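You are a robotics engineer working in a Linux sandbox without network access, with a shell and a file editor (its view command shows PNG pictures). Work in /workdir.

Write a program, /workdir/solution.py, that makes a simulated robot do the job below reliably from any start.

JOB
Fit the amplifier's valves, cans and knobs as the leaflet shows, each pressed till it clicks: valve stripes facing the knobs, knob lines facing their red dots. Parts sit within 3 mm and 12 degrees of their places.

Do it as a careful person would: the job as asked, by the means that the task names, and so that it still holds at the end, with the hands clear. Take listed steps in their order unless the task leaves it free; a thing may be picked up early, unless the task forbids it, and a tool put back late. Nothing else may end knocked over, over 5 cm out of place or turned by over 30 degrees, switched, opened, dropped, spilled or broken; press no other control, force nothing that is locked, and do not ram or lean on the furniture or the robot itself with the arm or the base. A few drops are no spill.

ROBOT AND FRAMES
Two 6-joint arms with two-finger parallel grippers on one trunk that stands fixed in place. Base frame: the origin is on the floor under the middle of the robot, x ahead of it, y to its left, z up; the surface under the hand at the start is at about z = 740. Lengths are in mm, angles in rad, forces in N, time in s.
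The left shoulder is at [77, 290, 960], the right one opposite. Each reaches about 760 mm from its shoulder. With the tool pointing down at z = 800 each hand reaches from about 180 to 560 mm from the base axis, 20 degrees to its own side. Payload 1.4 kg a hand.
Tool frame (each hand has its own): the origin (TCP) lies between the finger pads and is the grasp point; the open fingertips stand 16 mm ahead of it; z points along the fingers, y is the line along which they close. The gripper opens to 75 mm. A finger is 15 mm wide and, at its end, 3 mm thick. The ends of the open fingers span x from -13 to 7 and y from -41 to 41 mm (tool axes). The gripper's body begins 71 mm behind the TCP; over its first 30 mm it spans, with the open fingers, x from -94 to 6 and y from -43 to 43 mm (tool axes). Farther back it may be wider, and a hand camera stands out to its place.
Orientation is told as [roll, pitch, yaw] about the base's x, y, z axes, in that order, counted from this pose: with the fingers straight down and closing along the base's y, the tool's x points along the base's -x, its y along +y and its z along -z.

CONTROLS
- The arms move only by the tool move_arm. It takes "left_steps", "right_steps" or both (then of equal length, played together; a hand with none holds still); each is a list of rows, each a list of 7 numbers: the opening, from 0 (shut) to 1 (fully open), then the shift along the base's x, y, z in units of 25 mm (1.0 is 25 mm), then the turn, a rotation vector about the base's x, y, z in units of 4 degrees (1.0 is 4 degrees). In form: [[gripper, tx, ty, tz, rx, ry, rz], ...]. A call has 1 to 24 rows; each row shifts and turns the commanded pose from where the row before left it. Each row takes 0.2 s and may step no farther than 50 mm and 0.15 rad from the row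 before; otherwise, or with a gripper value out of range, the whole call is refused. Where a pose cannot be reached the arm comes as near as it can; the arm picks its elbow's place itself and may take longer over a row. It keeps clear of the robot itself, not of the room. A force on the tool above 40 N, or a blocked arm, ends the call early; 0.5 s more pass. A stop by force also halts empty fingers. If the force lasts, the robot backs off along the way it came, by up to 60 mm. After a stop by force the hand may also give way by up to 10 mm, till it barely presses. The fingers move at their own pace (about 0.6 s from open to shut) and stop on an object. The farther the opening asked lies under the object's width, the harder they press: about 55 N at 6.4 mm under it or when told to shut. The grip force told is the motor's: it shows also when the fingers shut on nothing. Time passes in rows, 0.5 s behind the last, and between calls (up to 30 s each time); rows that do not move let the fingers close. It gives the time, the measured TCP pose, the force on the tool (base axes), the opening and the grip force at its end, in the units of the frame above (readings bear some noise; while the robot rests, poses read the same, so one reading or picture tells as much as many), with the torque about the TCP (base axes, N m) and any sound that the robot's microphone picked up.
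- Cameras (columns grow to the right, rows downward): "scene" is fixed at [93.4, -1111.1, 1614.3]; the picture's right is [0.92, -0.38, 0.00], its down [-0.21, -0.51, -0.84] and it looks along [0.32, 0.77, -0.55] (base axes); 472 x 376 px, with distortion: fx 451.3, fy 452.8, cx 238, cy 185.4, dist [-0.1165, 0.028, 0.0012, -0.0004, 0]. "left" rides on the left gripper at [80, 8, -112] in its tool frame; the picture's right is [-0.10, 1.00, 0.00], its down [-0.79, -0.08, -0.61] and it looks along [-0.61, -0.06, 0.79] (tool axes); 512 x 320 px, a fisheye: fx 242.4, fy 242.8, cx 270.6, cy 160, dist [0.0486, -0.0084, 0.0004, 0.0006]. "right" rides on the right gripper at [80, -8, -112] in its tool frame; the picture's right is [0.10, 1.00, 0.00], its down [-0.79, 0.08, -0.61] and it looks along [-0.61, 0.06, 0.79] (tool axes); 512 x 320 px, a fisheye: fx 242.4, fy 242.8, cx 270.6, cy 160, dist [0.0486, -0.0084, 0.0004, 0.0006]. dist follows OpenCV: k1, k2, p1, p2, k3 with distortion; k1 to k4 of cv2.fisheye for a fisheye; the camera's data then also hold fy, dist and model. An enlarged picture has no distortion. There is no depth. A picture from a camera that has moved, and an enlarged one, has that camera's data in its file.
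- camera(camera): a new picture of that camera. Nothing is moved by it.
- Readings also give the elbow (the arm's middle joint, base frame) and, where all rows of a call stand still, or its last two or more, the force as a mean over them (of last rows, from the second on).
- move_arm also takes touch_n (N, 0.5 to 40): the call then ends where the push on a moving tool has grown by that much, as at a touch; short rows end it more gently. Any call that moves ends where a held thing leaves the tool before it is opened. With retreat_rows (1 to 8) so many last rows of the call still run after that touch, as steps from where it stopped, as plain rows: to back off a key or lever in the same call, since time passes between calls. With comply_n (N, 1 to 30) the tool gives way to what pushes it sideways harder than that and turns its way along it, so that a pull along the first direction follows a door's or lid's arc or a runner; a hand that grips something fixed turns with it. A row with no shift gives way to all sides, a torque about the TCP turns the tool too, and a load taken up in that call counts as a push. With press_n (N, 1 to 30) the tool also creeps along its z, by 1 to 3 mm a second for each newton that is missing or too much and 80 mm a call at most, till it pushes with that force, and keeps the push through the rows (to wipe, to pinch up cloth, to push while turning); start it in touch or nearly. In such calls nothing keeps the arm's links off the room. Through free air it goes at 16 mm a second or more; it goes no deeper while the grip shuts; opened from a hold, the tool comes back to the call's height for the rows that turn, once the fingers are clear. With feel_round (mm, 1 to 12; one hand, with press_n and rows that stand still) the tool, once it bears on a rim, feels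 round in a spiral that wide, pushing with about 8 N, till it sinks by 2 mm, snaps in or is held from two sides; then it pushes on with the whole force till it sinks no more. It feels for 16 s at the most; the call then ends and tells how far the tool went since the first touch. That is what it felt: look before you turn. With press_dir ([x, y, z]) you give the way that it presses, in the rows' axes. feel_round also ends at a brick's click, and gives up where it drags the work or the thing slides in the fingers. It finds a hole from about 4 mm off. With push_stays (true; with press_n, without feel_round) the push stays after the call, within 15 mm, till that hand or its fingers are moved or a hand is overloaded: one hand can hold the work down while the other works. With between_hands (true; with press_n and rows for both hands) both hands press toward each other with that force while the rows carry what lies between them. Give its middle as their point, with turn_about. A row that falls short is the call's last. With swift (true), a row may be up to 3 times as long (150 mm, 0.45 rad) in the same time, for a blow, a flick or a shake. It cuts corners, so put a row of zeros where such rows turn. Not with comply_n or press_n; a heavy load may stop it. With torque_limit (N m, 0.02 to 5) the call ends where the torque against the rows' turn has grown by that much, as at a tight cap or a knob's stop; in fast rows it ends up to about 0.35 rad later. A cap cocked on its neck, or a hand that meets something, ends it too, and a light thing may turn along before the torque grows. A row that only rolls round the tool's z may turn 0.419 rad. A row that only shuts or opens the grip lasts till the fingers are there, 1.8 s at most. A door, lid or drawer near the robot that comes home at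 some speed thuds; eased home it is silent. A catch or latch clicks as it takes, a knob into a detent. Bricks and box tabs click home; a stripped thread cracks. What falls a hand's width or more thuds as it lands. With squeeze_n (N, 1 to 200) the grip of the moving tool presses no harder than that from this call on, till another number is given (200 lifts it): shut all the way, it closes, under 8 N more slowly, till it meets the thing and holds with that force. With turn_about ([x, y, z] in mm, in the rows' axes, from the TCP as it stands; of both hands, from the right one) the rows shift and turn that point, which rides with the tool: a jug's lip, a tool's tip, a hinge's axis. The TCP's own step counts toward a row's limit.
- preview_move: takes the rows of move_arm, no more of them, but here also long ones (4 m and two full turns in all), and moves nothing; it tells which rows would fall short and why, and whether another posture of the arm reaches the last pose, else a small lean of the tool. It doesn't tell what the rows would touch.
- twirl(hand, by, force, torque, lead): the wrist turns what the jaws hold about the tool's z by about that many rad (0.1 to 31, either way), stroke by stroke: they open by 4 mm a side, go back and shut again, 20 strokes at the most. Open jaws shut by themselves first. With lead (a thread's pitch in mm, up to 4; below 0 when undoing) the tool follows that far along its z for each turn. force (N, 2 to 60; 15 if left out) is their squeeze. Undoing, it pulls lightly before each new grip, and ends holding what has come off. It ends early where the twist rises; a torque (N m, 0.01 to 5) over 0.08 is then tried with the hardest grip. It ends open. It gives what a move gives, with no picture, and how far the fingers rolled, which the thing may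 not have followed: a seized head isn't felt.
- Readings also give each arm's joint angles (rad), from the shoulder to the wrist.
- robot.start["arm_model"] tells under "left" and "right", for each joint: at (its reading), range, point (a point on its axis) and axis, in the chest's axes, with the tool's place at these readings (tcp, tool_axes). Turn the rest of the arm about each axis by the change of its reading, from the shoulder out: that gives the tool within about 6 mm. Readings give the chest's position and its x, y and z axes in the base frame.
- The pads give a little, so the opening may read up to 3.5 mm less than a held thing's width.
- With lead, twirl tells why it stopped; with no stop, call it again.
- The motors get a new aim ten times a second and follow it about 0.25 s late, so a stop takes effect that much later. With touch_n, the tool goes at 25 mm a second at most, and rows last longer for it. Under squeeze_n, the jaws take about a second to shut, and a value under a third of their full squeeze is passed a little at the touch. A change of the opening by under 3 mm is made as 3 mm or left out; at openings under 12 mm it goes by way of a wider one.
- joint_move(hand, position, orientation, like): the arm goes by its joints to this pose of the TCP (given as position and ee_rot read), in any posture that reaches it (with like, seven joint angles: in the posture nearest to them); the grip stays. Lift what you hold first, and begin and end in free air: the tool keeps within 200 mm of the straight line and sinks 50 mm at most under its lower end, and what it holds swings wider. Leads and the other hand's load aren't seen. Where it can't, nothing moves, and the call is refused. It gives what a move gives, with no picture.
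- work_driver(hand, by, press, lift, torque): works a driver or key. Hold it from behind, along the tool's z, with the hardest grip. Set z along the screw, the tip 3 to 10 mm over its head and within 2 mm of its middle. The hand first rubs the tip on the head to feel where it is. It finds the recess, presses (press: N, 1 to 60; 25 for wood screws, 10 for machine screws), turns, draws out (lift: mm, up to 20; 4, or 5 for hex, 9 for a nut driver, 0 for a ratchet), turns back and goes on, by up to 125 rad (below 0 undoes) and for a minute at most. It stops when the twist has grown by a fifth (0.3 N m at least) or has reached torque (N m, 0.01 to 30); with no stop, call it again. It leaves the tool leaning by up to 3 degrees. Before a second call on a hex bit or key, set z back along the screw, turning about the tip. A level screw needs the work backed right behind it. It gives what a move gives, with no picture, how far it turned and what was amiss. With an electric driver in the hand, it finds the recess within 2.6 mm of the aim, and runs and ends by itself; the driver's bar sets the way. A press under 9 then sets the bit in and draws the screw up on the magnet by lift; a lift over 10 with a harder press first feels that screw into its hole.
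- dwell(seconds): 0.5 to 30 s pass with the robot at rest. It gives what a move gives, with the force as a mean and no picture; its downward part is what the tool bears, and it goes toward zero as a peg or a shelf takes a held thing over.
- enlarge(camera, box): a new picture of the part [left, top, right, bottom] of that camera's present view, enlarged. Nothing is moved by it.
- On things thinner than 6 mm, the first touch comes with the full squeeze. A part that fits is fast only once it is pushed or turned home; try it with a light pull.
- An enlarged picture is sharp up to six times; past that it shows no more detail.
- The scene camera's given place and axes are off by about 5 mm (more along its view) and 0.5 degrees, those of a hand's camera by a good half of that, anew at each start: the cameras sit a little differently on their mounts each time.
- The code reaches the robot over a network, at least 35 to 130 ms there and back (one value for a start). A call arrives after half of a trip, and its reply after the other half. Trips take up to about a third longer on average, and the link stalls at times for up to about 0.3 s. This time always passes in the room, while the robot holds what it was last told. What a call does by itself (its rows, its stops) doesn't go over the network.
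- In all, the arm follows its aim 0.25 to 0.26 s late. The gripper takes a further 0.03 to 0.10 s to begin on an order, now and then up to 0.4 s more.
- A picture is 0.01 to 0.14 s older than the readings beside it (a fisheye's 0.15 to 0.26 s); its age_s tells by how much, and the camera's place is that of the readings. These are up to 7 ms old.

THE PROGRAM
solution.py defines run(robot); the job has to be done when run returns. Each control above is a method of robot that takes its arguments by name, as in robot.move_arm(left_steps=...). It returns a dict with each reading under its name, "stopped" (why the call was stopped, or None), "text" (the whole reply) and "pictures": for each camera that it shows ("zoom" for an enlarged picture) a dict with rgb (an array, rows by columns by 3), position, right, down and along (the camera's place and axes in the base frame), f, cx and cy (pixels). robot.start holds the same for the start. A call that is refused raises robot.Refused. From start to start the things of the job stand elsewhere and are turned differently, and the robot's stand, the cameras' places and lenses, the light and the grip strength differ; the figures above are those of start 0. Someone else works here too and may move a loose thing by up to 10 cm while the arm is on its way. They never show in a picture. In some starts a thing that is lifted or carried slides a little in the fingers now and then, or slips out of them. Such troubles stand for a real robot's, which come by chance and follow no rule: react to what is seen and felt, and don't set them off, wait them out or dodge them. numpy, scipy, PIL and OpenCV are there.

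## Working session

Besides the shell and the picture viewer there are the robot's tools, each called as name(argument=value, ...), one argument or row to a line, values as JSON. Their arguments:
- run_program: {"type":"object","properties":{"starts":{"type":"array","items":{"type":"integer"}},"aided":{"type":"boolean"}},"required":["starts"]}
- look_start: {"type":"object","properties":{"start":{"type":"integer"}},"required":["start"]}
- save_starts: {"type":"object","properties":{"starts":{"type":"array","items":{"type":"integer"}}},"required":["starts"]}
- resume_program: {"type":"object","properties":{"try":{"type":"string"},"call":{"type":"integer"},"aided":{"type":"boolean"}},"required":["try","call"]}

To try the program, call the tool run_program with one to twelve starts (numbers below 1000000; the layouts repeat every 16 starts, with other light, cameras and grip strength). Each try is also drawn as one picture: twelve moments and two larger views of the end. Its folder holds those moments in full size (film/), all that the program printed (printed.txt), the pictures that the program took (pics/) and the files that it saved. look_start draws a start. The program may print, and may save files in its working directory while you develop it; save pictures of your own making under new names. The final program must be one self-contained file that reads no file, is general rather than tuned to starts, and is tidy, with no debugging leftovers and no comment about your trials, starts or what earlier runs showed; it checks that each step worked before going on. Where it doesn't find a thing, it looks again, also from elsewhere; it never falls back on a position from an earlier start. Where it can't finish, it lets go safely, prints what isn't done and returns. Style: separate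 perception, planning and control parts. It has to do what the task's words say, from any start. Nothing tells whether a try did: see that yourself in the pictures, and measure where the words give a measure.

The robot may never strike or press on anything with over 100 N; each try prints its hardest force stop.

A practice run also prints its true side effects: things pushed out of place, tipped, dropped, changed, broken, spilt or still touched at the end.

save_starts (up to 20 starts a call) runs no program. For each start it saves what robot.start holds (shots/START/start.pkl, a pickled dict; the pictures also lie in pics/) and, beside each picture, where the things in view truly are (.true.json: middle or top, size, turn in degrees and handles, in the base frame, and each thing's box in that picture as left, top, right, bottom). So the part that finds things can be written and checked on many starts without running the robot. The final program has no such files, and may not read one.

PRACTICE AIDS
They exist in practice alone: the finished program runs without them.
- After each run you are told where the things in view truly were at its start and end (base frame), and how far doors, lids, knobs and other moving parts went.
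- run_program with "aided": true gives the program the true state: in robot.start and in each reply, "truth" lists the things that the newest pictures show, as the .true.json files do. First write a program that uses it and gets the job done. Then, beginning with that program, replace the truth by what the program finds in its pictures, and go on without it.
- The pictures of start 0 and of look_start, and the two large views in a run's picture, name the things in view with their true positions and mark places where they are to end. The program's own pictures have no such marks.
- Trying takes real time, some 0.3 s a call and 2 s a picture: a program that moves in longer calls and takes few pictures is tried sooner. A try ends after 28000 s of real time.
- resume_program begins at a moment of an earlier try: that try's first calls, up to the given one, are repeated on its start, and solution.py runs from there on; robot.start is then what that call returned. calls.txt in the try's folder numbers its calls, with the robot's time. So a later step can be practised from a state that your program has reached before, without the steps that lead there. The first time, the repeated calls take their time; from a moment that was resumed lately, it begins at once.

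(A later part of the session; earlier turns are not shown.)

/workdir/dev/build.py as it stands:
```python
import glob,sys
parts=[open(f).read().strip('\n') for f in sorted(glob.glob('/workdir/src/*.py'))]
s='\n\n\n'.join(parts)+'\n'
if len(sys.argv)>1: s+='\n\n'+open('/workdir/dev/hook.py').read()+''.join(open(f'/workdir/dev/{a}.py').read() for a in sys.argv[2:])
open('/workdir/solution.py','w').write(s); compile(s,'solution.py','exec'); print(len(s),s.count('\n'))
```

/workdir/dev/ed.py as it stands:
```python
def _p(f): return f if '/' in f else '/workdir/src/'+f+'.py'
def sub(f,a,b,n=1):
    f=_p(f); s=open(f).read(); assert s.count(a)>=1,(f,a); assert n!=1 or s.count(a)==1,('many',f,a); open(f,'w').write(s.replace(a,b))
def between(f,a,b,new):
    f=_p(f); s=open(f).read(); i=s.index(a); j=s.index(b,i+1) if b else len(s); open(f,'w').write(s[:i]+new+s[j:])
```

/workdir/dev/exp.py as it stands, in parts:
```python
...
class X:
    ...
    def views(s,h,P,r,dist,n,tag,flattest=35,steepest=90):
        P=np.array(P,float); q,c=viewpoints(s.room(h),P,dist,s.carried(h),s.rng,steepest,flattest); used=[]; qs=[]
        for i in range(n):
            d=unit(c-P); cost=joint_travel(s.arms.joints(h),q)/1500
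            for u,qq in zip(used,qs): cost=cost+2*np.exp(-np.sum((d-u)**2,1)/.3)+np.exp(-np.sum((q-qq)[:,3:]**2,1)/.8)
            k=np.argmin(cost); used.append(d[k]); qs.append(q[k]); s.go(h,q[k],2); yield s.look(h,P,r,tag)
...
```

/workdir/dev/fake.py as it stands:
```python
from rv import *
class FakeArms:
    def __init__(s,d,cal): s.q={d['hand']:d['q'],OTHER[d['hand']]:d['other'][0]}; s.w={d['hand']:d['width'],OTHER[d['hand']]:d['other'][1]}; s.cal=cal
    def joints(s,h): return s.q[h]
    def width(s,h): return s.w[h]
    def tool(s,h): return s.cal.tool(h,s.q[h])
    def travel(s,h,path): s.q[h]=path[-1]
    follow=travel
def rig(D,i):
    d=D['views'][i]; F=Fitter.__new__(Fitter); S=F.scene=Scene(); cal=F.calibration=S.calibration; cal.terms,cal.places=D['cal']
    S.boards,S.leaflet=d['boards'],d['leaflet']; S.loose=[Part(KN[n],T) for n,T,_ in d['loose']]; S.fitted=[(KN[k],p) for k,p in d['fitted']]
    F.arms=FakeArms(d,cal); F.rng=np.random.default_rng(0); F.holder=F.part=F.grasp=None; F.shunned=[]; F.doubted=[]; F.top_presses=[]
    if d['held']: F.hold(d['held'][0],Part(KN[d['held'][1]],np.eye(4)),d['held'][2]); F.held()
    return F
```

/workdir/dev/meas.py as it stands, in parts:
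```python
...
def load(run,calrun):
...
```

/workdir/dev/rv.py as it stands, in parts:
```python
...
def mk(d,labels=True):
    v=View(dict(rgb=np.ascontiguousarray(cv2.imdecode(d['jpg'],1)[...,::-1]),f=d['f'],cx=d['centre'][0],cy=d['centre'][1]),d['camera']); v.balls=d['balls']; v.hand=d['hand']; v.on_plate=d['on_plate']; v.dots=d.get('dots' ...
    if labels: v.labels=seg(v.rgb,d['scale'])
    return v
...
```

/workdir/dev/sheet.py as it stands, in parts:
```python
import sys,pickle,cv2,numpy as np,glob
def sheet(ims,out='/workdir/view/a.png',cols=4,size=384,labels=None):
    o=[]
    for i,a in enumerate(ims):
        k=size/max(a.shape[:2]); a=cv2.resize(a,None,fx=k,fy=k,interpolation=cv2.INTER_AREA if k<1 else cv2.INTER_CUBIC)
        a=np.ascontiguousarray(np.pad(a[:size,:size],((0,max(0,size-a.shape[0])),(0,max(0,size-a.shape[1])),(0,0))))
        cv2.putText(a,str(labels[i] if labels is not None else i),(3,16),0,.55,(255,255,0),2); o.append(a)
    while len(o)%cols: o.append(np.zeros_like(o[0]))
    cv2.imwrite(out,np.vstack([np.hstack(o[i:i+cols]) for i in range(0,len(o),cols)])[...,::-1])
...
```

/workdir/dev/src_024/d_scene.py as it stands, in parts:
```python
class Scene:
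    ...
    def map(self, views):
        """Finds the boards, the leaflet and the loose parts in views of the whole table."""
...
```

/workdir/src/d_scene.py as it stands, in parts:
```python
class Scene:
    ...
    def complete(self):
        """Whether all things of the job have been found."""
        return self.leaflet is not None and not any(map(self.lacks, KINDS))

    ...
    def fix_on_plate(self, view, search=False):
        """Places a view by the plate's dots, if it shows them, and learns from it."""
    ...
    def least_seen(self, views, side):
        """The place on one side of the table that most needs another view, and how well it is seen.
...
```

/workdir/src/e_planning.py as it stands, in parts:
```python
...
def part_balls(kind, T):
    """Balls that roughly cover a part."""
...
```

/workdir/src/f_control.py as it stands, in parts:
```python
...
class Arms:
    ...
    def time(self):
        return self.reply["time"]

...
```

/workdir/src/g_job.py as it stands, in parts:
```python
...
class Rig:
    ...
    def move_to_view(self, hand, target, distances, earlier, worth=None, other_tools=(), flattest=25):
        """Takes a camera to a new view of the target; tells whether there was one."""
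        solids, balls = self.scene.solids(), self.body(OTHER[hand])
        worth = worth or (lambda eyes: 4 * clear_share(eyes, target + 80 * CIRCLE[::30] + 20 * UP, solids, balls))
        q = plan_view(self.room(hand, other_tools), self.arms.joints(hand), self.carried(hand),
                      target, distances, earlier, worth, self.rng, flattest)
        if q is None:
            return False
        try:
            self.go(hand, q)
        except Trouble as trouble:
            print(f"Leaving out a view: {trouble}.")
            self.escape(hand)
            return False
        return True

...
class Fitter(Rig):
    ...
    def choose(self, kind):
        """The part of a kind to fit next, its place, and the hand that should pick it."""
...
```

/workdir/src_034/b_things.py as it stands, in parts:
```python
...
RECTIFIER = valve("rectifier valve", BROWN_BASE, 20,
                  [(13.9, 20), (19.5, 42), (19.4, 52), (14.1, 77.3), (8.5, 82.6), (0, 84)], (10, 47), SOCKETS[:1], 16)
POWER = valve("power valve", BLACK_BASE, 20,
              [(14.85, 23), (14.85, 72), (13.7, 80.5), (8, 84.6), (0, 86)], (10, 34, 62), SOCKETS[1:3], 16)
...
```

```bash
cd /workdir/dev; python - <<'E'
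from ed import *
sub('g_job','''            except Trouble as trouble:
                troubled, setbacks = True, setbacks + 1''','''            except (Trouble, np.linalg.LinAlgError) as trouble:
                troubled, setbacks = True, setbacks + 1''')
E
cd ..; python dev/build.py; tail -2 dev/net8.log; cd dev; cat > t80.py <<'E'
"""smoke test of the source on a logged run: map, pick plan, held fit"""
from fake import *
import time
D=pickle.load(open('/workdir/runs/034_start158/data.pkl','rb'))
F=rig(D,24); S=F.scene; views=[mk(e) for e in D['views'][:25]]
for v in views: v.slack=1.5
S.loose=[]; S.boards=[]; S.leaflet=None
t=time.time(); S.map(views); print(len(S.loose),len(S.boards),S.complete(),time.time()-t)
print(S.least_seen(views,1),S.least_seen([],1))
p,pl,h=F.choose(RECTIFIER); print(p.middle,pl,h)
v=views[2]; n=len(F.calibration.places); S.fix_on_plate(v,True); print(v.dots,len(F.calibration.places)-n)
print(part_balls(POWER,np.eye(4)).round(1).tolist())
E
python t80.py
```

```text
299333 4103
7500 3003 [0.3943 0.0143 0.0087 0.0051]
8000 3147 [0.3892 0.0143 0.0082 0.0056]
10 2 True 23.781750679016113
(array([780., 210., 765.]), np.float64(4.114154359395538)) (array([510., 420., 765.]), np.float64(2.5492065210786867))
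[600.09 328.51 797.45] (0, 62) left
57 0
[[0.0, 0.0, -9.0, 11.5], [0.0, 0.0, -5.0, 11.5], [0.0, 0.0, 7.6, 17.6], [0.0, 0.0, 12.4, 17.6], [0.0, 0.0, 27.4, 17.1], [0.0, 0.0, 40.2, 17.1], [0.0, 0.0, 53.0, 17.1], [0.0, 0.0, 65.8, 17.1], [0.0, 0.0, 78.6, 17.1]]
```

run_program(
  starts=[1000,1001,1002,1003,1004,1005,1006,1007,1008,1009,1010,1011],
  aided=false,
)

```text
start 1000: the program ran to its end; ended at 1518 s after 743 calls; force stops 0; side effects: none; picture: runs/035_start1000/film.png
truly, at the start (base frame, mm): valve amplifier middle [451.0, 36.0, 796.0], turned 1.0 degrees; rectifier valve middle [639.0, 252.0, 759.0], turned 104.0 degrees; power valve middle [453.0, 453.0, 755.0], turned 91.0 degrees; power valve middle [358.0, -193.0, 755.0], turned -91.0 degrees; driver valve middle [342.0, 347.0, 755.0], turned -2.0 degrees; driver valve middle [525.0, -214.0, 781.0], turned -130.0 degrees; screening can middle [525.0, 286.0, 792.0], turned -90.0 degrees; screening can middle [701.0, -142.0, 762.0], turned -6.0 degrees; tone knob middle [372.0, 259.0, 749.0], turned 86.0 degrees; volume knob middle [435.0, -131.0, 767.0], turned -36.0 degrees; tone knob middle [443.0, -290.0, 752.0], turned 44.0 degrees; valve board middle [525.0, 320.0, 749.0], turned -90.0 degrees; knob board middle [525.0, -180.0, 749.0], turned -90.0 degrees
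truly, at the end (base frame, mm): valve amplifier middle [451.0, 36.0, 796.0], turned 1.0 degrees; rectifier valve middle [450.0, 98.0, 830.0], turned 0.0 degrees; power valve middle [343.0, 30.0, 831.0], turned -1.0 degrees; power valve middle [559.0, 34.0, 831.0], turned 2.0 degrees; driver valve middle [411.0, 30.0, 818.0], turned 1.0 degrees; driver valve middle [491.0, 31.0, 818.0], turned 2.0 degrees; screening can middle [411.0, 30.0, 830.0], turned -139.0 degrees; screening can middle [491.0, 31.0, 830.0], turned 74.0 degrees; tone knob middle [534.0, -32.0, 804.0], turned 0.0 degrees; volume knob middle [452.0, -32.0, 804.0], turned 0.0 degrees; tone knob middle [370.0, -35.0, 804.0], turned -1.0 degrees; valve board middle [525.0, 320.0, 749.0], turned -90.0 degrees; knob board middle [525.0, -180.0, 749.0], turned -90.0 degrees
Trying again: a tone knob is not where it was.
All parts are fitted and have clicked home.

start 1001: the program ran to its end; ended at 1465 s after 694 calls; force stops 0; side effects: none; picture: runs/035_start1001/film.png
truly, at the start (base frame, mm): valve amplifier middle [484.0, -32.0, 796.0], turned -13.0 degrees; rectifier valve middle [586.0, 189.0, 793.0], turned -52.0 degrees; power valve middle [683.0, 260.0, 755.0], turned 93.0 degrees; power valve middle [594.0, -328.0, 794.0], turned -42.0 degrees; driver valve middle [512.0, 304.0, 755.0], turned 108.0 degrees; driver valve middle [524.0, -325.0, 781.0], turned -132.0 degrees; screening can middle [486.0, 162.0, 780.0], turned 84.0 degrees; screening can middle [695.0, -234.0, 762.0], turned 16.0 degrees; tone knob middle [418.0, 230.0, 767.0], turned -157.0 degrees; volume knob middle [373.0, -247.0, 749.0], turned -168.0 degrees; tone knob middle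 [440.0, -344.0, 767.0], turned 69.0 degrees; knob board middle [526.0, -291.0, 749.0], turned -92.0 degrees
truly, at the end (base frame, mm): valve amplifier middle [484.0, -32.0, 796.0], turned -13.0 degrees; rectifier valve middle [498.0, 28.0, 830.0], turned -14.0 degrees; power valve middle [378.0, -12.0, 831.0], turned -14.0 degrees; power valve middle [589.0, -60.0, 831.0], turned -13.0 degrees; driver valve middle [444.0, -29.0, 818.0], turned -13.0 degrees; screening can middle [444.0, -29.0, 830.0], turned 37.0 degrees; screening can middle [522.0, -47.0, 830.0], turned 37.0 degrees; tone knob middle [389.0, -82.0, 804.0], turned -13.0 degrees; volume knob middle [469.0, -98.0, 804.0], turned -14.0 degrees; tone knob middle [549.0, -119.0, 804.0], turned -3.0 degrees; knob board middle [526.0, -291.0, 749.0], turned -92.0 degrees; valve board middle [515.0, 219.0, 749.0], turned -87.0 degrees
Trying again: a screening can is not where it was.
Trying again: a volume knob seems to have moved.
Trying again: a volume knob is not where it was.
All parts are fitted and have clicked home.

start 1002: the program ran to its end; ended at 1199 s after 602 calls; force stops 0; side effects: none; picture: runs/035_start1002/film.png
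truly, at the start (base frame, mm): valve amplifier middle [465.0, 12.0, 796.0], turned -24.0 degrees; rectifier valve middle [595.0, 236.0, 793.0], turned -55.0 degrees; power valve middle [742.0, 288.0, 755.0], turned -26.0 degrees; power valve middle [595.0, -264.0, 794.0], turned -40.0 degrees; driver valve middle [525.0, 304.0, 781.0], turned -75.0 degrees; driver valve middle [525.0, -264.0, 781.0], turned -130.0 degrees; screening can middle [525.0, 236.0, 792.0], turned -90.0 degrees; screening can middle [525.0, -196.0, 792.0], turned -90.0 degrees; tone knob middle [468.0, 157.0, 749.0], turned 171.0 degrees; volume knob middle [433.0, -210.0, 767.0], turned -141.0 degrees; tone knob middle [455.0, -264.0, 767.0], turned -35.0 degrees; valve board middle [525.0, 270.0, 749.0], turned -90.0 degrees; knob board middle [525.0, -230.0, 749.0], turned -90.0 degrees
truly, at the end (base frame, mm): valve amplifier middle [465.0, 12.0, 796.0], turned -24.0 degrees; rectifier valve middle [490.0, 69.0, 830.0], turned -25.0 degrees; power valve middle [562.0, -35.0, 831.0], turned -24.0 degrees; power valve middle [365.0, 53.0, 831.0], turned -25.0 degrees; driver valve middle [426.0, 23.0, 818.0], turned -25.0 degrees; driver valve middle [499.0, -9.0, 818.0], turned -24.0 degrees; screening can middle [426.0, 23.0, 830.0], turned -113.0 degrees; screening can middle [499.0, -9.0, 830.0], turned -109.0 degrees; tone knob middle [362.0, -18.0, 804.0], turned -24.0 degrees; volume knob middle [438.0, -50.0, 804.0], turned -23.0 degrees; tone knob middle [512.0, -85.0, 804.0], turned -23.0 degrees; valve board middle [525.0, 270.0, 749.0], turned -90.0 degrees; knob board middle [525.0, -230.0, 749.0], turned -90.0 degrees
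Trying again: a power valve is not where it was.
All parts are fitted and have clicked home.

start 1003: the program ran to its end; ended at 1186 s after 601 calls; force stops 0; side effects: none; picture: runs/035_start1003/film.png
truly, at the start (base frame, mm): valve amplifier middle [510.0, 17.0, 796.0], turned -4.0 degrees; rectifier valve middle [595.0, 186.0, 793.0], turned -55.0 degrees; power valve middle [595.0, 254.0, 794.0], turned -110.0 degrees; power valve middle [592.0, -308.0, 794.0], turned -40.0 degrees; driver valve middle [525.0, 254.0, 781.0], turned -75.0 degrees; driver valve middle [483.0, -396.0, 755.0], turned -3.0 degrees; screening can middle [525.0, 186.0, 792.0], turned -90.0 degrees; screening can middle [608.0, -219.0, 780.0], turned -84.0 degrees; tone knob middle [435.0, 169.0, 767.0], turned -70.0 degrees; volume knob middle [537.0, -217.0, 767.0], turned 83.0 degrees; tone knob middle [423.0, -321.0, 767.0], turned -23.0 degrees; valve board middle [525.0, 220.0, 749.0], turned -90.0 degrees; knob board middle [522.0, -274.0, 749.0], turned -90.0 degrees
truly, at the end (base frame, mm): valve amplifier middle [510.0, 17.0, 796.0], turned -4.0 degrees; rectifier valve middle [514.0, 79.0, 830.0], turned -4.0 degrees; power valve middle [402.0, 20.0, 831.0], turned -3.0 degrees; power valve middle [617.0, 6.0, 831.0], turned -4.0 degrees; driver valve middle [549.0, 8.0, 818.0], turned -4.0 degrees; driver valve middle [470.0, 14.0, 818.0], turned -5.0 degrees; screening can middle [470.0, 14.0, 830.0], turned -54.0 degrees; screening can middle [549.0, 8.0, 830.0], turned -176.0 degrees; tone knob middle [423.0, -47.0, 804.0], turned -4.0 degrees; volume knob middle [505.0, -51.0, 804.0], turned -2.0 degrees; tone knob middle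 [587.0, -58.0, 804.0], turned -7.0 degrees; knob board middle [522.0, -274.0, 749.0], turned -90.0 degrees; valve board middle [525.0, 220.0, 749.0], turned -90.0 degrees
All parts are fitted and have clicked home.

start 1004: the program ran to its end; ended at 1427 s after 702 calls; force stops 0; side effects: none; picture: runs/035_start1004/film.png
truly, at the start (base frame, mm): valve amplifier middle [519.0, 28.0, 796.0], turned -3.0 degrees; rectifier valve middle [697.0, 298.0, 758.0], turned 161.0 degrees; power valve middle [610.0, 330.0, 794.0], turned -96.0 degrees; power valve middle [697.0, -313.0, 755.0], turned 179.0 degrees; driver valve middle [463.0, 383.0, 755.0], turned -165.0 degrees; driver valve middle [575.0, -264.0, 781.0], turned -130.0 degrees; screening can middle [536.0, 217.0, 780.0], turned -127.0 degrees; screening can middle [605.0, -163.0, 780.0], turned 91.0 degrees; tone knob middle [449.0, 220.0, 749.0], turned -21.0 degrees; volume knob middle [509.0, -245.0, 767.0], turned 62.0 degrees; tone knob middle [475.0, -306.0, 749.0], turned 42.0 degrees; valve board middle [550.0, 280.0, 749.0], turned -76.0 degrees; knob board middle [575.0, -230.0, 749.0], turned -90.0 degrees
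truly, at the end (base frame, mm): valve amplifier middle [519.0, 28.0, 796.0], turned -3.0 degrees; rectifier valve middle [522.0, 90.0, 830.0], turned -2.0 degrees; power valve middle [411.0, 29.0, 831.0], turned -2.0 degrees; power valve middle [627.0, 20.0, 831.0], turned -2.0 degrees; driver valve middle [479.0, 24.0, 818.0], turned -3.0 degrees; driver valve middle [559.0, 21.0, 818.0], turned -1.0 degrees; screening can middle [479.0, 24.0, 830.0], turned -169.0 degrees; screening can middle [559.0, 21.0, 830.0], turned -115.0 degrees; tone knob middle [434.0, -38.0, 804.0], turned -7.0 degrees; volume knob middle [516.0, -39.0, 804.0], turned -6.0 degrees; tone knob middle [598.0, -45.0, 804.0], turned -7.0 degrees; valve board middle [551.0, 280.0, 749.0], turned -76.0 degrees; knob board middle [575.0, -230.0, 749.0], turned -90.0 degrees
All parts are fitted and have clicked home.

start 1005: the program ran to its end; ended at 1370 s after 681 calls; force stops 0; side effects: none; picture: runs/035_start1005/film.png
truly, at the start (base frame, mm): valve amplifier middle [432.0, 1.0, 796.0], turned -15.0 degrees; rectifier valve middle [661.0, 196.0, 758.0], turned 103.0 degrees; power valve middle [599.0, 402.0, 755.0], turned 178.0 degrees; power valve middle [678.0, -277.0, 755.0], turned -140.0 degrees; driver valve middle [487.0, 351.0, 755.0], turned -97.0 degrees; driver valve middle [494.0, -274.0, 781.0], turned -133.0 degrees; screening can middle [685.0, 258.0, 762.0], turned -45.0 degrees; screening can middle [413.0, -205.0, 780.0], turned -94.0 degrees; tone knob middle [447.0, 228.0, 767.0], turned -91.0 degrees; volume knob middle [567.0, -193.0, 767.0], turned 172.0 degrees; tone knob middle [372.0, -291.0, 752.0], turned -83.0 degrees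; valve board middle [525.0, 270.0, 749.0], turned -90.0 degrees; knob board middle [495.0, -240.0, 749.0], turned -93.0 degrees
truly, at the end (base frame, mm): valve amplifier middle [432.0, 1.0, 796.0], turned -15.0 degrees; rectifier valve middle [448.0, 61.0, 830.0], turned -15.0 degrees; power valve middle [326.0, 26.0, 831.0], turned -5.0 degrees; power valve middle [535.0, -31.0, 831.0], turned -16.0 degrees; driver valve middle [469.0, -15.0, 818.0], turned -18.0 degrees; driver valve middle [392.0, 6.0, 818.0], turned -16.0 degrees; screening can middle [392.0, 6.0, 830.0], turned -64.0 degrees; screening can middle [469.0, -15.0, 830.0], turned -74.0 degrees; tone knob middle [493.0, -88.0, 804.0], turned -21.0 degrees; volume knob middle [414.0, -64.0, 804.0], turned -14.0 degrees; tone knob middle [335.0, -45.0, 804.0], turned -16.0 degrees; knob board middle [495.0, -240.0, 749.0], turned -93.0 degrees; valve board middle [525.0, 268.0, 749.0], turned -89.0 degrees
Trying again: a volume knob seems to have moved.
Trying again: a volume knob is not where it was.
All parts are fitted and have clicked home.

start 1006: the program ran to its end; ended at 1562 s after 738 calls; force stops 0; side effects: none; picture: runs/035_start1006/film.png
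truly, at the start (base frame, mm): valve amplifier middle [525.0, 120.0, 796.0], turned -90.0 degrees; rectifier valve middle [595.0, 336.0, 793.0], turned -55.0 degrees; power valve middle [675.0, 422.0, 759.0], turned 99.0 degrees; power valve middle [606.0, -158.0, 794.0], turned -35.0 degrees; driver valve middle [459.0, 490.0, 755.0], turned -173.0 degrees; driver valve middle [536.0, -163.0, 781.0], turned -125.0 degrees; screening can middle [525.0, 336.0, 792.0], turned -91.0 degrees; screening can middle [581.0, -94.0, 780.0], turned 44.0 degrees; tone knob middle [448.0, 394.0, 767.0], turned 92.0 degrees; volume knob middle [454.0, -77.0, 767.0], turned -87.0 degrees; tone knob middle [457.0, -268.0, 752.0], turned 124.0 degrees; valve board middle [525.0, 370.0, 749.0], turned -90.0 degrees; knob board middle [533.0, -130.0, 749.0], turned -85.0 degrees
truly, at the end (base frame, mm): valve amplifier middle [525.0, 120.0, 796.0], turned -90.0 degrees; rectifier valve middle [587.0, 120.0, 830.0], turned -91.0 degrees; power valve middle [521.0, 228.0, 831.0], turned -91.0 degrees; power valve middle [521.0, 12.0, 831.0], turned -90.0 degrees; driver valve middle [519.0, 80.0, 818.0], turned -90.0 degrees; driver valve middle [519.0, 160.0, 818.0], turned -91.0 degrees; screening can middle [519.0, 160.0, 830.0], turned -63.0 degrees; screening can middle [519.0, 80.0, 830.0], turned 69.0 degrees; tone knob middle [455.0, 202.0, 804.0], turned -88.0 degrees; volume knob middle [457.0, 120.0, 804.0], turned -91.0 degrees; tone knob middle [455.0, 38.0, 804.0], turned -88.0 degrees; valve board middle [525.0, 370.0, 749.0], turned -90.0 degrees; knob board middle [534.0, -131.0, 749.0], turned -86.0 degrees
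All parts are fitted and have clicked home.

start 1007: the program ran to its end; ended at 1435 s after 702 calls; force stops 0; side effects: none; picture: runs/035_start1007/film.png
truly, at the start (base frame, mm): valve amplifier middle [490.0, 44.0, 796.0], turned 7.0 degrees; rectifier valve middle [709.0, 288.0, 758.0], turned 125.0 degrees; power valve middle [758.0, 339.0, 755.0], turned -157.0 degrees; power valve middle [564.0, -314.0, 755.0], turned 101.0 degrees; driver valve middle [470.0, 394.0, 755.0], turned -72.0 degrees; driver valve middle [544.0, -209.0, 781.0], turned -130.0 degrees; screening can middle [480.0, 177.0, 779.0], turned -97.0 degrees; screening can middle [512.0, -131.0, 780.0], turned 71.0 degrees; tone knob middle [465.0, 320.0, 767.0], turned -105.0 degrees; volume knob middle [618.0, -128.0, 767.0], turned -107.0 degrees; tone knob middle [474.0, -209.0, 767.0], turned -35.0 degrees; valve board middle [549.0, 296.0, 749.0], turned -97.0 degrees; knob board middle [544.0, -175.0, 749.0], turned -90.0 degrees
truly, at the end (base frame, mm): valve amplifier middle [490.0, 44.0, 796.0], turned 7.0 degrees; rectifier valve middle [483.0, 105.0, 830.0], turned 7.0 degrees; power valve middle [598.0, 53.0, 831.0], turned 7.0 degrees; power valve middle [384.0, 27.0, 831.0], turned 6.0 degrees; driver valve middle [451.0, 33.0, 818.0], turned 7.0 degrees; driver valve middle [531.0, 42.0, 818.0], turned 7.0 degrees; screening can middle [451.0, 33.0, 830.0], turned -109.0 degrees; screening can middle [531.0, 42.0, 830.0], turned -79.0 degrees; tone knob middle [417.0, -36.0, 804.0], turned 3.0 degrees; volume knob middle [499.0, -24.0, 804.0], turned 7.0 degrees; tone knob middle [580.0, -16.0, 804.0], turned 3.0 degrees; valve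 board middle [549.0, 296.0, 749.0], turned -97.0 degrees; knob board middle [544.0, -175.0, 749.0], turned -90.0 degrees
All parts are fitted and have clicked home.

start 1008: the program ran to its end; ended at 1527 s after 738 calls; force stops 0; side effects: none; picture: runs/035_start1008/film.png
truly, at the start (base frame, mm): valve amplifier middle [447.0, -80.0, 796.0], turned 176.0 degrees; rectifier valve middle [595.0, 136.0, 793.0], turned -55.0 degrees; power valve middle [597.0, 305.0, 755.0], turned 179.0 degrees; power valve middle [648.0, -414.0, 755.0], turned -47.0 degrees; driver valve middle [525.0, 204.0, 781.0], turned -75.0 degrees; driver valve middle [508.0, -346.0, 781.0], turned -128.0 degrees; screening can middle [463.0, 114.0, 780.0], turned 116.0 degrees; screening can middle [494.0, -260.0, 780.0], turned -43.0 degrees; tone knob middle [455.0, 170.0, 767.0], turned -50.0 degrees; volume knob middle [430.0, -319.0, 767.0], turned 99.0 degrees; tone knob middle [453.0, -375.0, 767.0], turned 175.0 degrees; valve board middle [525.0, 170.0, 749.0], turned -90.0 degrees; knob board middle [507.0, -312.0, 749.0], turned -88.0 degrees
truly, at the end (base frame, mm): valve amplifier middle [447.0, -80.0, 796.0], turned 176.0 degrees; rectifier valve middle [443.0, -142.0, 830.0], turned 175.0 degrees; power valve middle [555.0, -85.0, 831.0], turned 176.0 degrees; power valve middle [340.0, -68.0, 831.0], turned 174.0 degrees; driver valve middle [408.0, -71.0, 818.0], turned 176.0 degrees; driver valve middle [488.0, -77.0, 818.0], turned 176.0 degrees; screening can middle [488.0, -77.0, 830.0], turned 104.0 degrees; screening can middle [408.0, -71.0, 830.0], turned -92.0 degrees; tone knob middle [534.0, -17.0, 804.0], turned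 177.0 degrees; volume knob middle [452.0, -13.0, 804.0], turned 176.0 degrees; tone knob middle [371.0, -4.0, 804.0], turned 175.0 degrees; knob board middle [507.0, -312.0, 749.0], turned -88.0 degrees; valve board middle [525.0, 170.0, 749.0], turned -90.0 degrees
Trying again: the screening can does not click in this place, and may belong in the other.
All parts are fitted and have clicked home.

start 1009: the program ran to its end; ended at 1374 s after 657 calls; force stops 0; side effects: none; picture: runs/035_start1009/film.png
truly, at the start (base frame, mm): valve amplifier middle [523.0, 10.0, 796.0], turned -87.0 degrees; rectifier valve middle [648.0, 226.0, 759.0], turned 91.0 degrees; power valve middle [383.0, 405.0, 755.0], turned 178.0 degrees; power valve middle [633.0, -309.0, 755.0], turned -5.0 degrees; driver valve middle [525.0, 304.0, 781.0], turned -75.0 degrees; driver valve middle [506.0, -365.0, 755.0], turned -87.0 degrees; screening can middle [525.0, 236.0, 792.0], turned -90.0 degrees; screening can middle [525.0, -196.0, 792.0], turned -90.0 degrees; tone knob middle [443.0, 240.0, 767.0], turned -120.0 degrees; volume knob middle [455.0, -196.0, 767.0], turned -120.0 degrees; tone knob middle [455.0, -264.0, 767.0], turned -35.0 degrees; valve board middle [525.0, 270.0, 749.0], turned -90.0 degrees; knob board middle [525.0, -230.0, 749.0], turned -90.0 degrees
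truly, at the end (base frame, mm): valve amplifier middle [523.0, 10.0, 796.0], turned -87.0 degrees; rectifier valve middle [585.0, 14.0, 830.0], turned -87.0 degrees; power valve middle [526.0, -98.0, 831.0], turned -88.0 degrees; power valve middle [513.0, 118.0, 831.0], turned -89.0 degrees; driver valve middle [520.0, -30.0, 818.0], turned -88.0 degrees; driver valve middle [515.0, 50.0, 818.0], turned -88.0 degrees; screening can middle [515.0, 50.0, 830.0], turned -137.0 degrees; screening can middle [520.0, -30.0, 830.0], turned -139.0 degrees; tone knob middle [448.0, 88.0, 804.0], turned -85.0 degrees; volume knob middle [455.0, 6.0, 804.0], turned -87.0 degrees; tone knob middle [458.0, -76.0, 804.0], turned -85.0 degrees; valve board middle [525.0, 270.0, 749.0], turned -90.0 degrees; knob board middle [525.0, -230.0, 749.0], turned -90.0 degrees
All parts are fitted and have clicked home.

start 1010: the program ran to its end; ended at 1599 s after 767 calls; force stops 0; side effects: none; picture: runs/035_start1010/film.png
truly, at the start (base frame, mm): valve amplifier middle [441.0, 1.0, 796.0], turned -3.0 degrees; rectifier valve middle [660.0, 191.0, 759.0], turned 124.0 degrees; power valve middle [566.0, 256.0, 794.0], turned -121.0 degrees; power valve middle [696.0, -375.0, 755.0], turned -78.0 degrees; driver valve middle [497.0, 270.0, 781.0], turned -86.0 degrees; driver valve middle [503.0, -306.0, 781.0], turned -134.0 degrees; screening can middle [503.0, 193.0, 780.0], turned -105.0 degrees; screening can middle [688.0, -238.0, 762.0], turned 1.0 degrees; tone knob middle [426.0, 222.0, 767.0], turned -116.0 degrees; volume knob middle [558.0, -173.0, 749.0], turned 139.0 degrees; tone knob middle [345.0, -314.0, 749.0], turned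 -178.0 degrees; valve board middle [491.0, 237.0, 749.0], turned -101.0 degrees; knob board middle [506.0, -273.0, 749.0], turned -94.0 degrees
truly, at the end (base frame, mm): valve amplifier middle [441.0, 1.0, 796.0], turned -3.0 degrees; rectifier valve middle [444.0, 63.0, 830.0], turned -5.0 degrees; power valve middle [333.0, 2.0, 831.0], turned -3.0 degrees; power valve middle [549.0, -7.0, 831.0], turned -3.0 degrees; driver valve middle [401.0, -3.0, 818.0], turned -3.0 degrees; driver valve middle [481.0, -6.0, 818.0], turned -3.0 degrees; screening can middle [401.0, -3.0, 830.0], turned 149.0 degrees; screening can middle [481.0, -6.0, 830.0], turned 80.0 degrees; tone knob middle [520.0, -72.0, 804.0], turned -8.0 degrees; volume knob middle [438.0, -67.0, 804.0], turned 0.0 degrees; tone knob middle [356.0, -65.0, 804.0], turned -5.0 degrees; knob board middle [506.0, -273.0, 749.0], turned -94.0 degrees; valve board middle [491.0, 237.0, 749.0], turned -101.0 degrees
Trying again: the screening can does not click in this place, and may belong in the other.
All parts are fitted and have clicked home.

start 1011: the program ran to its end; ended at 1446 s after 728 calls; force stops 0; side effects: none; picture: runs/035_start1011/film.png
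truly, at the start (base frame, mm): valve amplifier middle [462.0, 79.0, 796.0], turned -87.0 degrees; rectifier valve middle [644.0, 299.0, 759.0], turned 116.0 degrees; power valve middle [592.0, 361.0, 794.0], turned -107.0 degrees; power valve middle [629.0, -220.0, 794.0], turned -39.0 degrees; driver valve middle [368.0, 356.0, 755.0], turned -77.0 degrees; driver valve middle [559.0, -221.0, 781.0], turned -129.0 degrees; screening can middle [509.0, 322.0, 780.0], turned 109.0 degrees; screening can middle [467.0, -144.0, 779.0], turned -18.0 degrees; tone knob middle [438.0, 272.0, 767.0], turned -75.0 degrees; volume knob middle [636.0, -143.0, 767.0], turned 95.0 degrees; tone knob middle [464.0, -228.0, 767.0], turned 76.0 degrees; valve board middle [524.0, 323.0, 749.0], turned -87.0 degrees; knob board middle [559.0, -187.0, 749.0], turned -89.0 degrees
truly, at the end (base frame, mm): valve amplifier middle [462.0, 79.0, 796.0], turned -87.0 degrees; rectifier valve middle [524.0, 82.0, 830.0], turned -88.0 degrees; power valve middle [453.0, 187.0, 831.0], turned -88.0 degrees; power valve middle [463.0, -29.0, 831.0], turned -87.0 degrees; driver valve middle [454.0, 119.0, 818.0], turned -86.0 degrees; driver valve middle [458.0, 39.0, 818.0], turned -87.0 degrees; screening can middle [454.0, 119.0, 830.0], turned 141.0 degrees; screening can middle [458.0, 39.0, 830.0], turned -137.0 degrees; tone knob middle [388.0, 158.0, 804.0], turned -90.0 degrees; volume knob middle [394.0, 76.0, 804.0], turned -87.0 degrees; tone knob middle [396.0, -6.0, 804.0], turned -88.0 degrees; valve board middle [524.0, 323.0, 749.0], turned -87.0 degrees; knob board middle [559.0, -187.0, 749.0], turned -89.0 degrees
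Trying again: the screening can does not click in this place, and may belong in the other.
Trying again: a screening can is not where it was.
Trying again: the tone knob cannot be fitted as it is held.
All parts are fitted and have clicked home.
```

```bash
cd /workdir; ls runs/035_start1001 runs/035_start1001/pics | head -20; ls runs/035_start1001/pics | wc -l; cat dev/t62.py; sed -n 1,200p dev/hook.py | cut -c1-260; tail -1 dev/net8.log
```

```text
runs/035_start1001:
calls.txt
film
film.png
pics
printed.txt
solution.py

runs/035_start1001/pics:
000_left.json
000_left.png
000_right.json
000_right.png
000_scene.json
000_scene.png
004_zoom.json
004_zoom.png
007_zoom.json
007_zoom.png
011_zoom.json
394
import re,glob,sys
for p in sorted(glob.glob(f'/workdir/runs/{sys.argv[1]}_*/out.txt')):
    out=[]; cur=None
    for l in open(p):
        m=re.search(r' fit (\w+) \w+ (\w+) z \[(.*?)\]',l)
        if m: z=[float(x) for x in m[3].split()]; out.append(f" {m[1][:2]}({-z[2]:.0f})")
        m=re.search(r'push: (\d+)N z (\S+)',l)
        if m and int(m[1])>10 and out: out.append(f"{m[1]}"+('*' if snap else '')+('b' if blk else '')+','); 
        if 'push:' in l or ' fit ' in l: snap=blk=False
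        if 'snap' in l: snap=True
        if 'blocked' in l or 'stopped' in l: blk=True
    s=''.join(out); s=re.sub(r'(?<=\))(\d\d,)+(?=\d\d)','..',s); print(p.split('start')[1][:4].strip('/ou'),s[:230])
import pickle, time, traceback, os
cv2.setNumThreads(1)
np.set_printoptions(precision=1,suppress=True,linewidth=200)
ZC={'rect':35,'powe':36,'driv':23,'scre':34.5,'volu':9,'tone':9}
class Cap(BaseException): pass
class G: cap=2300; f=None; views=[]; truth=None; amp=None; fitter=None; depth=0; calls=0; t0=0
def P(*a): print(f"{G.fitter.arms.reply['time'] if G.fitter else 0:6.0f} #{G.calls:<4d}"+' '*G.depth,*a,file=G.f,flush=True)
def note(tr):
    if tr:
        G.truth=tr
        for t in tr:
            if t['name']=='valve amplifier': G.amp=pose(turn(2,t['yaw']*DEG),(*t['centre'][:2],795))
def terr(part,frame=None):
    if not G.truth or G.amp is None or not G.fitter.calibration.places: return ''
    W=G.fitter.calibration.amplifier@inverse(G.amp); c=apply(part.pose,(0,0,ZC[part.kind.name[:4]])); ts=[t for t in G.truth if t['name']==part.kind.name]
    if not ts: return 'unseen'
    t=min(ts,key=lambda t:np.linalg.norm(apply(W,np.array(t['centre'],float))-c)); tilt=np.degrees(np.arccos(np.clip(part.pose[2,2],-1,1))); s=f"err{c-apply(W,np.array(t['centre'],float))} tilt {tilt:.0f}/{t['tilt']:.0f}"
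    if t['tilt']<12 and part.kind.facing: s+=f" roll {wrapped(np.arctan2(part.pose[1,0],part.pose[0,0])-np.arctan2(W[1,0],W[0,0])-part.kind.facing-t['yaw']*DEG)/DEG:.0f}"
    return s
class Bot:
    def __init__(s,r): s.r=r; s.start=r.start; s.Refused=r.Refused; note(r.start.get('truth'))
    def __getattr__(s,n):
        def call(**k):
            if G.fitter and G.fitter.arms.reply['time']>G.cap: raise Cap()
            try: r=getattr(s.r,n)(**k)
            except s.Refused as e: P('REFUSED',n,e); raise
            G.calls+=1
            if n=='enlarge': G.truth=None; note(r.get('truth'))
            else:
                ex=[l for l in r['text'].split('\n') if not l.startswith(('left_','right_','chest','time','stops so far'))and 'joints allow' not in l and l.strip()]
                if ex: P('>>',n,' | '.join(ex)[:300])
            return r
        return call
def spy(cls,name,before=None,after=None):
    old=getattr(cls,name)
    def new(s,*a,**k):
        if before: P(name,before(s,*a,**k))
        G.depth+=1
        try: r=old(s,*a,**k)
        except Trouble as e: G.depth-=1; P(name,'TROUBLE',e); raise
        G.depth-=1
        if after:
            x=after(s,r,*a,**k)
            if x is not None: P(name+':',x)
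        return r
    setattr(cls,name,new)
def fspy(name,after):
    old=globals()[name]
    def new(*a,**k):
        r=old(*a,**k); x=after(r,*a,**k)
        if x is not None: P(name+':',x)
        return r
    globals()[name]=new
def saveview(s,v,hand,target,radius,search=False):
    o=OTHER[hand]; fr=traceback.extract_stack(); tag='/'.join(f.name for f in fr if f.name in ('find_amplifier','scan','examine','sight_in','inspect','hand_over','fit','align','approach','review'))
    G.views.append(dict(jpg=cv2.imencode('.jpg',v.rgb[...,::-1],[cv2.IMWRITE_JPEG_QUALITY,95,cv2.IMWRITE_JPEG_SAMPLING_FACTOR,cv2.IMWRITE_JPEG_SAMPLING_FACTOR_444])[1],tag=tag,f=v.f,centre=v.centre,hand=hand,q=v.q,lag=v.lag,width=v.width,other=(s.arms.joints(o
      camera=v.camera,on_plate=v.dots>0,dots=v.dots,balls=v.balls,scale=v.scale(target),amp=s.calibration.amplifier if s.calibration.places else None,call=G.calls,held=s.holder and (s.holder,s.part.kind.name,s.grasp.copy(),s.arms.tool(s.holder),id(s.part),s.pa
def dump(): pickle.dump(dict(views=G.views,cal=(G.fitter.calibration.terms,G.fitter.calibration.places),amp=G.amp),open('data.pkl','wb'))
D6=np.array([1,1,1,57.3,57.3,57.3])
spy(Rig,'look',None,saveview)
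_look=Arms.look
def look(s,*a): G.lastcall=G.calls; return _look(s,*a)
Arms.look=look
spy(Rig,'survey',lambda s:'',lambda s,r:f"views {len(G.views)} boards {[b[:2,3] for b in s.scene.boards]} leaf {None if s.scene.leaflet is None else (s.scene.leaflet[:2,3],round(np.arctan2(s.scene.leaflet[1,0],s.scene.leaflet[0,0])/DEG))} "+' '.join(f"{p.kind.
spy(Fitter,'examine',lambda s,p,h:f"{p.kind.name} {h} {p.middle}",lambda s,r,p,h:f"v{[v.index for v in r[1]]} {r[0].middle} {terr(r[0])} oriented {r[0].oriented()} n={len(s.scene.loose)}")
spy(Fitter,'close_in',lambda s,part,v,r:f"{r.hand} cost {r.cost:.1f} "+(f"SHOVE {r.after.middle-part.middle}" if r.after else f"open {r.opening-part.kind.width:.1f} off {np.linalg.norm(apply(r.grasp,PAD)[:2]):.1f} h {apply(r.grasp,PAD)[2]:.0f}")+f" z {r.way[1]
spy(Fitter,'shove',None,lambda s,r,*a:'done')
spy(Fitter,'sight_in',None,lambda s,r,h,p,v,way:f"v{len(G.views)-1} shift {r[0,:3,3]-way[0,:3,3]} {terr(p)}")
spy(Fitter,'lift',None,lambda s,r,h,*a:f"width {s.arms.width(h)}")
fspy('fit_held',lambda r,kind,T,tool,views,sol,play:f"v{[(v.index,v.hand[0]+str(v.dots)) for v in views]} play {play} d{difference(T@pose(p=kind.middle),r[0]@pose(p=kind.middle))[:5]*D6[:5]} score {r[1]:.2f} sight {r[2]:.2f} {terr(Part(kind,r[0]))}")
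spy(Fitter,'inspect',None,lambda s,r:f"oriented {s.part.oriented()} {s.part.odds[np.arange(-16,17)].sum():.2f}")
fspy('plan_meeting',lambda r,*a:f"{r.cost:.1f}")
spy(Fitter,'hand_over',lambda s,m:s.holder,lambda s,r,m:f"width {s.arms.width(s.holder)}")
spy(Fitter,'fit',lambda s,place,home:f"{s.part.kind.name} {s.holder} z {(home@s.grasp)[:3,2]*10} cost {fit_costs(s.rooms_alone()[s.holder],s.part.kind,home,s.grasp[None])[0]:.1f}",lambda s,r,*a:dump())
_slide=Arms.slide
def slide(s,hand,T,*a):
    _slide(s,hand,T,*a); F=G.fitter; fr=traceback.extract_stack()[-2]
    if fr.name=='let_in':
        tip=apply(inverse(F.grasp),-F.part.kind.rim/2*UP); G.steps.append(f"({(T@inverse(F.grasp))[2,3]-795:.0f}: z{F.height():.1f} {-s.miss(hand,T,tip)[:2]})")
Arms.slide=slide; G.steps=[]
def steps(): s=' '.join(G.steps); G.steps=[]; return s
spy(Fitter,'let_in',None,lambda s,r,home:f"{r} {steps()}")
spy(Arms,'push',None,lambda s,r,h,f:f"{f:.0f}N z {G.fitter.height() if G.fitter.holder else s.tool(h)[2,3]-795:.1f} xy {s.tool(h)[:2,3]}")
spy(Fitter,'press_on_top',lambda s,p,pl:p.kind.name); fspy('plan_top_press',lambda r,*a:f"{r.hand} {r.cost:.1f} z {r.way[1][:3,2]*10} at {r.way[1][:3,3]}")
spy(Rig,'review',lambda s:''); spy(Fitter,'approach',None,lambda s,r,home:f'anchor {r and (r.index,r.dots)}'); spy(Fitter,'pick_up',lambda *a:''); spy(Fitter,'put_down',lambda *a:''); spy(Fitter,'recover',lambda *a:''); spy(Fitter,'choose'); spy(Fitter,'bring_
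_init=Fitter.__init__
def init(s,robot): _init(s,robot); G.fitter=s
Fitter.__init__=init
_run=run
def run(robot):
    G.f=open('out.txt','w'); G.t0=time.process_time()
    try: _run(Bot(robot))
    except Cap: print('CAP',len(G.fitter.scene.fitted))
    except Exception: P(traceback.format_exc()); print('CRASH',traceback.format_exc().splitlines()[-1])
    P('cpu',round(time.process_time()-G.t0),'views',len(G.views)); dump()
spy(Fitter,'note_pop',lambda s,p:'',lambda s,r,p:f"{[(k.name[:4],pl) for k,pl in s.scene.fitted]}")
spy(Fitter,'lower',None,lambda s,r,home,h,*a:(lambda m:f"h {h} miss {m}" if np.linalg.norm(m)>3.5 else None)(s.arms.miss(s.holder,s.above(home,h))))
14000 5982 [0.3103 0.0129 0.0063 0.0049]
```

View /workdir/runs/035_start1001/film.png

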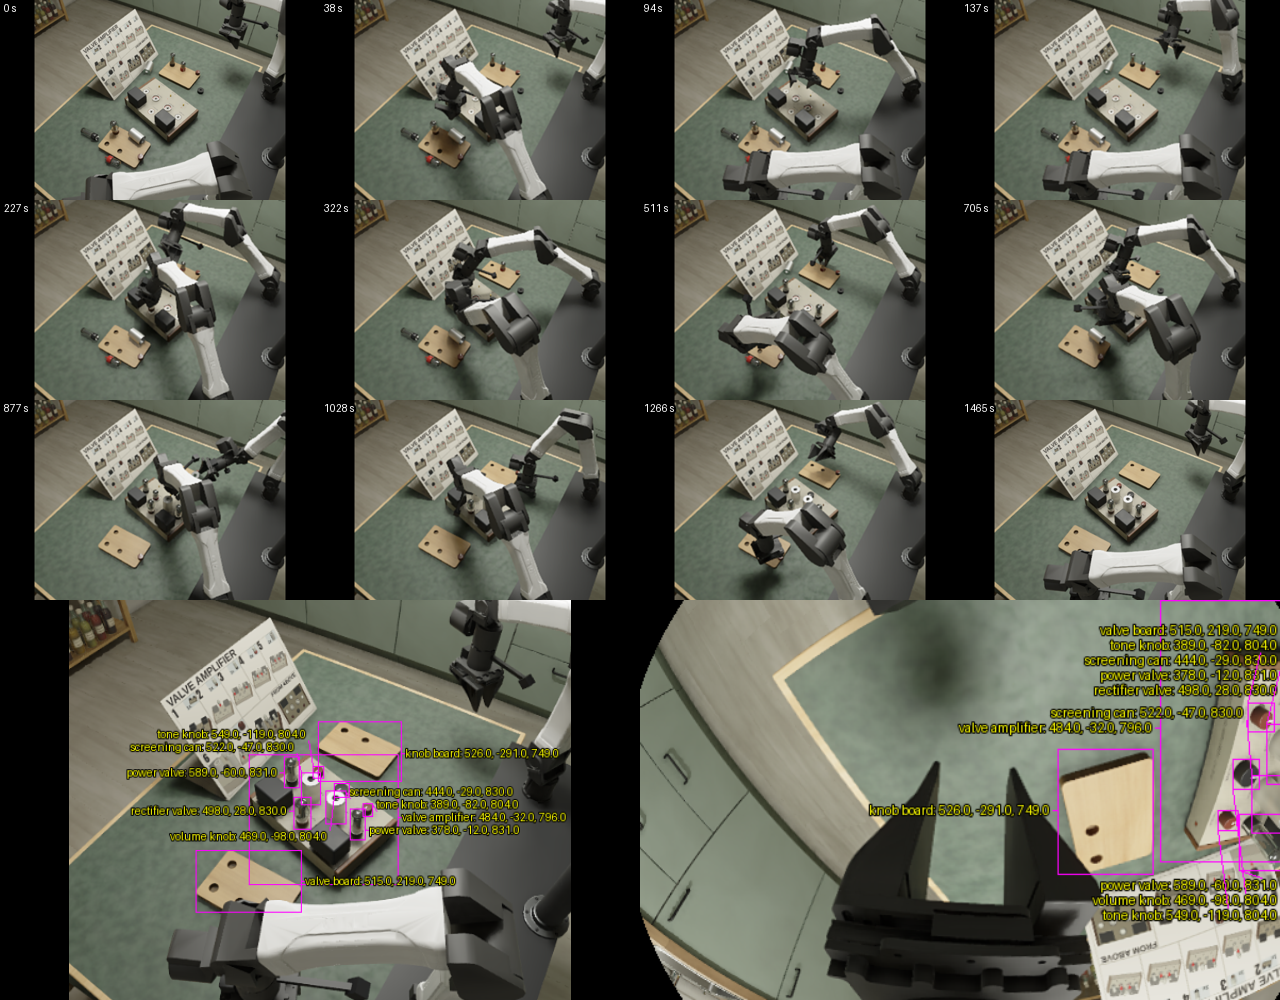

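```bash
cd /workdir; tail -75 runs/035_start1001/calls.txt | cut -c1-110 | awk '{printf "%s | ", $0; if (NR%2==0) print ""}' | cut -c1-220; ls runs/035_start1001/pics/*zoom.png | tail -22 | xargs -n1 basename | tr '\n' ' '
```

```text
620 1308.0 s move_arm | 621 1310.3 s move_arm | 
622 1312.0 s move_arm | 623 1315.4 s move_arm | 
624 1318.3 s move_arm | 625 1321.1 s move_arm | 
626 1322.3 s move_arm | 627 1324.6 s move_arm | 
628 1327.4 s move_arm | 629 1328.3 s joint_move | 
630 1328.4 s enlarge | 631 1333.3 s move_arm | 
632 1333.5 s enlarge | 633 1339.3 s move_arm | 
634 1342.5 s move_arm | 635 1342.7 s enlarge | 
636 1344.2 s move_arm | 637 1349.7 s move_arm | 
638 1350.8 s move_arm | 639 1351.6 s joint_move | 
640 1351.7 s enlarge | 641 1354.1 s move_arm | 
642 1355.5 s move_arm | 643 1357.0 s move_arm | 
644 1358.8 s move_arm | 645 1360.5 s move_arm | 
646 1362.1 s move_arm | 647 1364.4 s move_arm | 
648 1364.6 s enlarge | 649 1370.5 s move_arm | 
650 1372.1 s move_arm | 651 1376.0 s move_arm | 
652 1376.1 s enlarge | 653 1382.5 s move_arm | 
654 1383.4 s move_arm | 655 1384.2 s joint_move | 
656 1384.3 s enlarge | 657 1387.5 s move_arm | 
658 1387.7 s enlarge | 659 1391.0 s move_arm | 
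660 1391.1 s enlarge | 661 1393.3 s move_arm | 
662 1393.4 s enlarge | 663 1393.7 s enlarge | 
664 1395.8 s move_arm | 665 1397.2 s move_arm | 
666 1397.3 s enlarge | 667 1397.6 s enlarge | 
668 1399.7 s move_arm | 669 1401.1 s move_arm | 
670 1402.8 s move_arm | 671 1405.0 s move_arm | 
672 1406.9 s move_arm | 673 1412.3 s move_arm | 
674 1413.6 s move_arm | 675 1416.4 s move_arm | 
676 1417.7 s move_arm | 677 1419.9 s move_arm | 
678 1423.4 s move_arm | 679 1429.1 s move_arm | 
680 1430.7 s move_arm | 681 1430.9 s enlarge | 
682 1437.0 s move_arm | 683 1439.6 s move_arm | 
684 1440.5 s joint_move | 685 1440.6 s enlarge | 
686 1445.2 s move_arm | 687 1450.7 s move_arm | 
688 1451.5 s joint_move | 689 1451.7 s enlarge | 
690 1457.9 s move_arm | 691 1459.3 s move_arm | 
692 1459.5 s enlarge | 693 1461.1 s dwell | 
694 1465.0 s move_arm | 
666_zoom.png 669_zoom.png 670_zoom.png 673_zoom.png 674_zoom.png 687_zoom.png 690_zoom.png 693_zoom.png 698_zoom.png 706_zoom.png 710_zoom.png 714_zoom.png 716_zoom.png 718_zoom.png 720_zoom.png 721_zoom.png 724_zoom.png 725_zoom.png 740_zoom.png 744_zoom.png 748_zoom.png 751_zoom.png 
```

```bash
cd /workdir; cat > dev/mont.py <<'E'
import sys,cv2,numpy as np
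run,cols,size=sys.argv[1],int(sys.argv[2]),int(sys.argv[3]); ims=[]
for n in sys.argv[4:]:
    n,*c=n.split(':'); im=cv2.imread(f'/workdir/runs/{run}/pics/{int(n):03d}_zoom.png')
    if c: h=int(c[0])//2; cx,cy=(int(c[1]),int(c[2])) if len(c)>1 else (im.shape[1]//2,im.shape[0]//2); im=im[max(cy-h,0):cy+h,max(cx-h,0):cx+h]
    im=cv2.resize(im,(size,size),interpolation=cv2.INTER_CUBIC); cv2.putText(im,n,(4,16),0,.6,(0,255,255),2); ims.append(im)
while len(ims)%cols: ims.append(0*ims[0])
cv2.imwrite('/workdir/view/a.png',np.vstack([np.hstack(ims[i:i+cols]) for i in range(0,len(ims),cols)]))
E
python dev/mont.py 035_start1001 4 380 690 693 706:300 710:300 714:300 720:300 721:300 724:300 725:300 740 744 748
```

```text
(no output)
```

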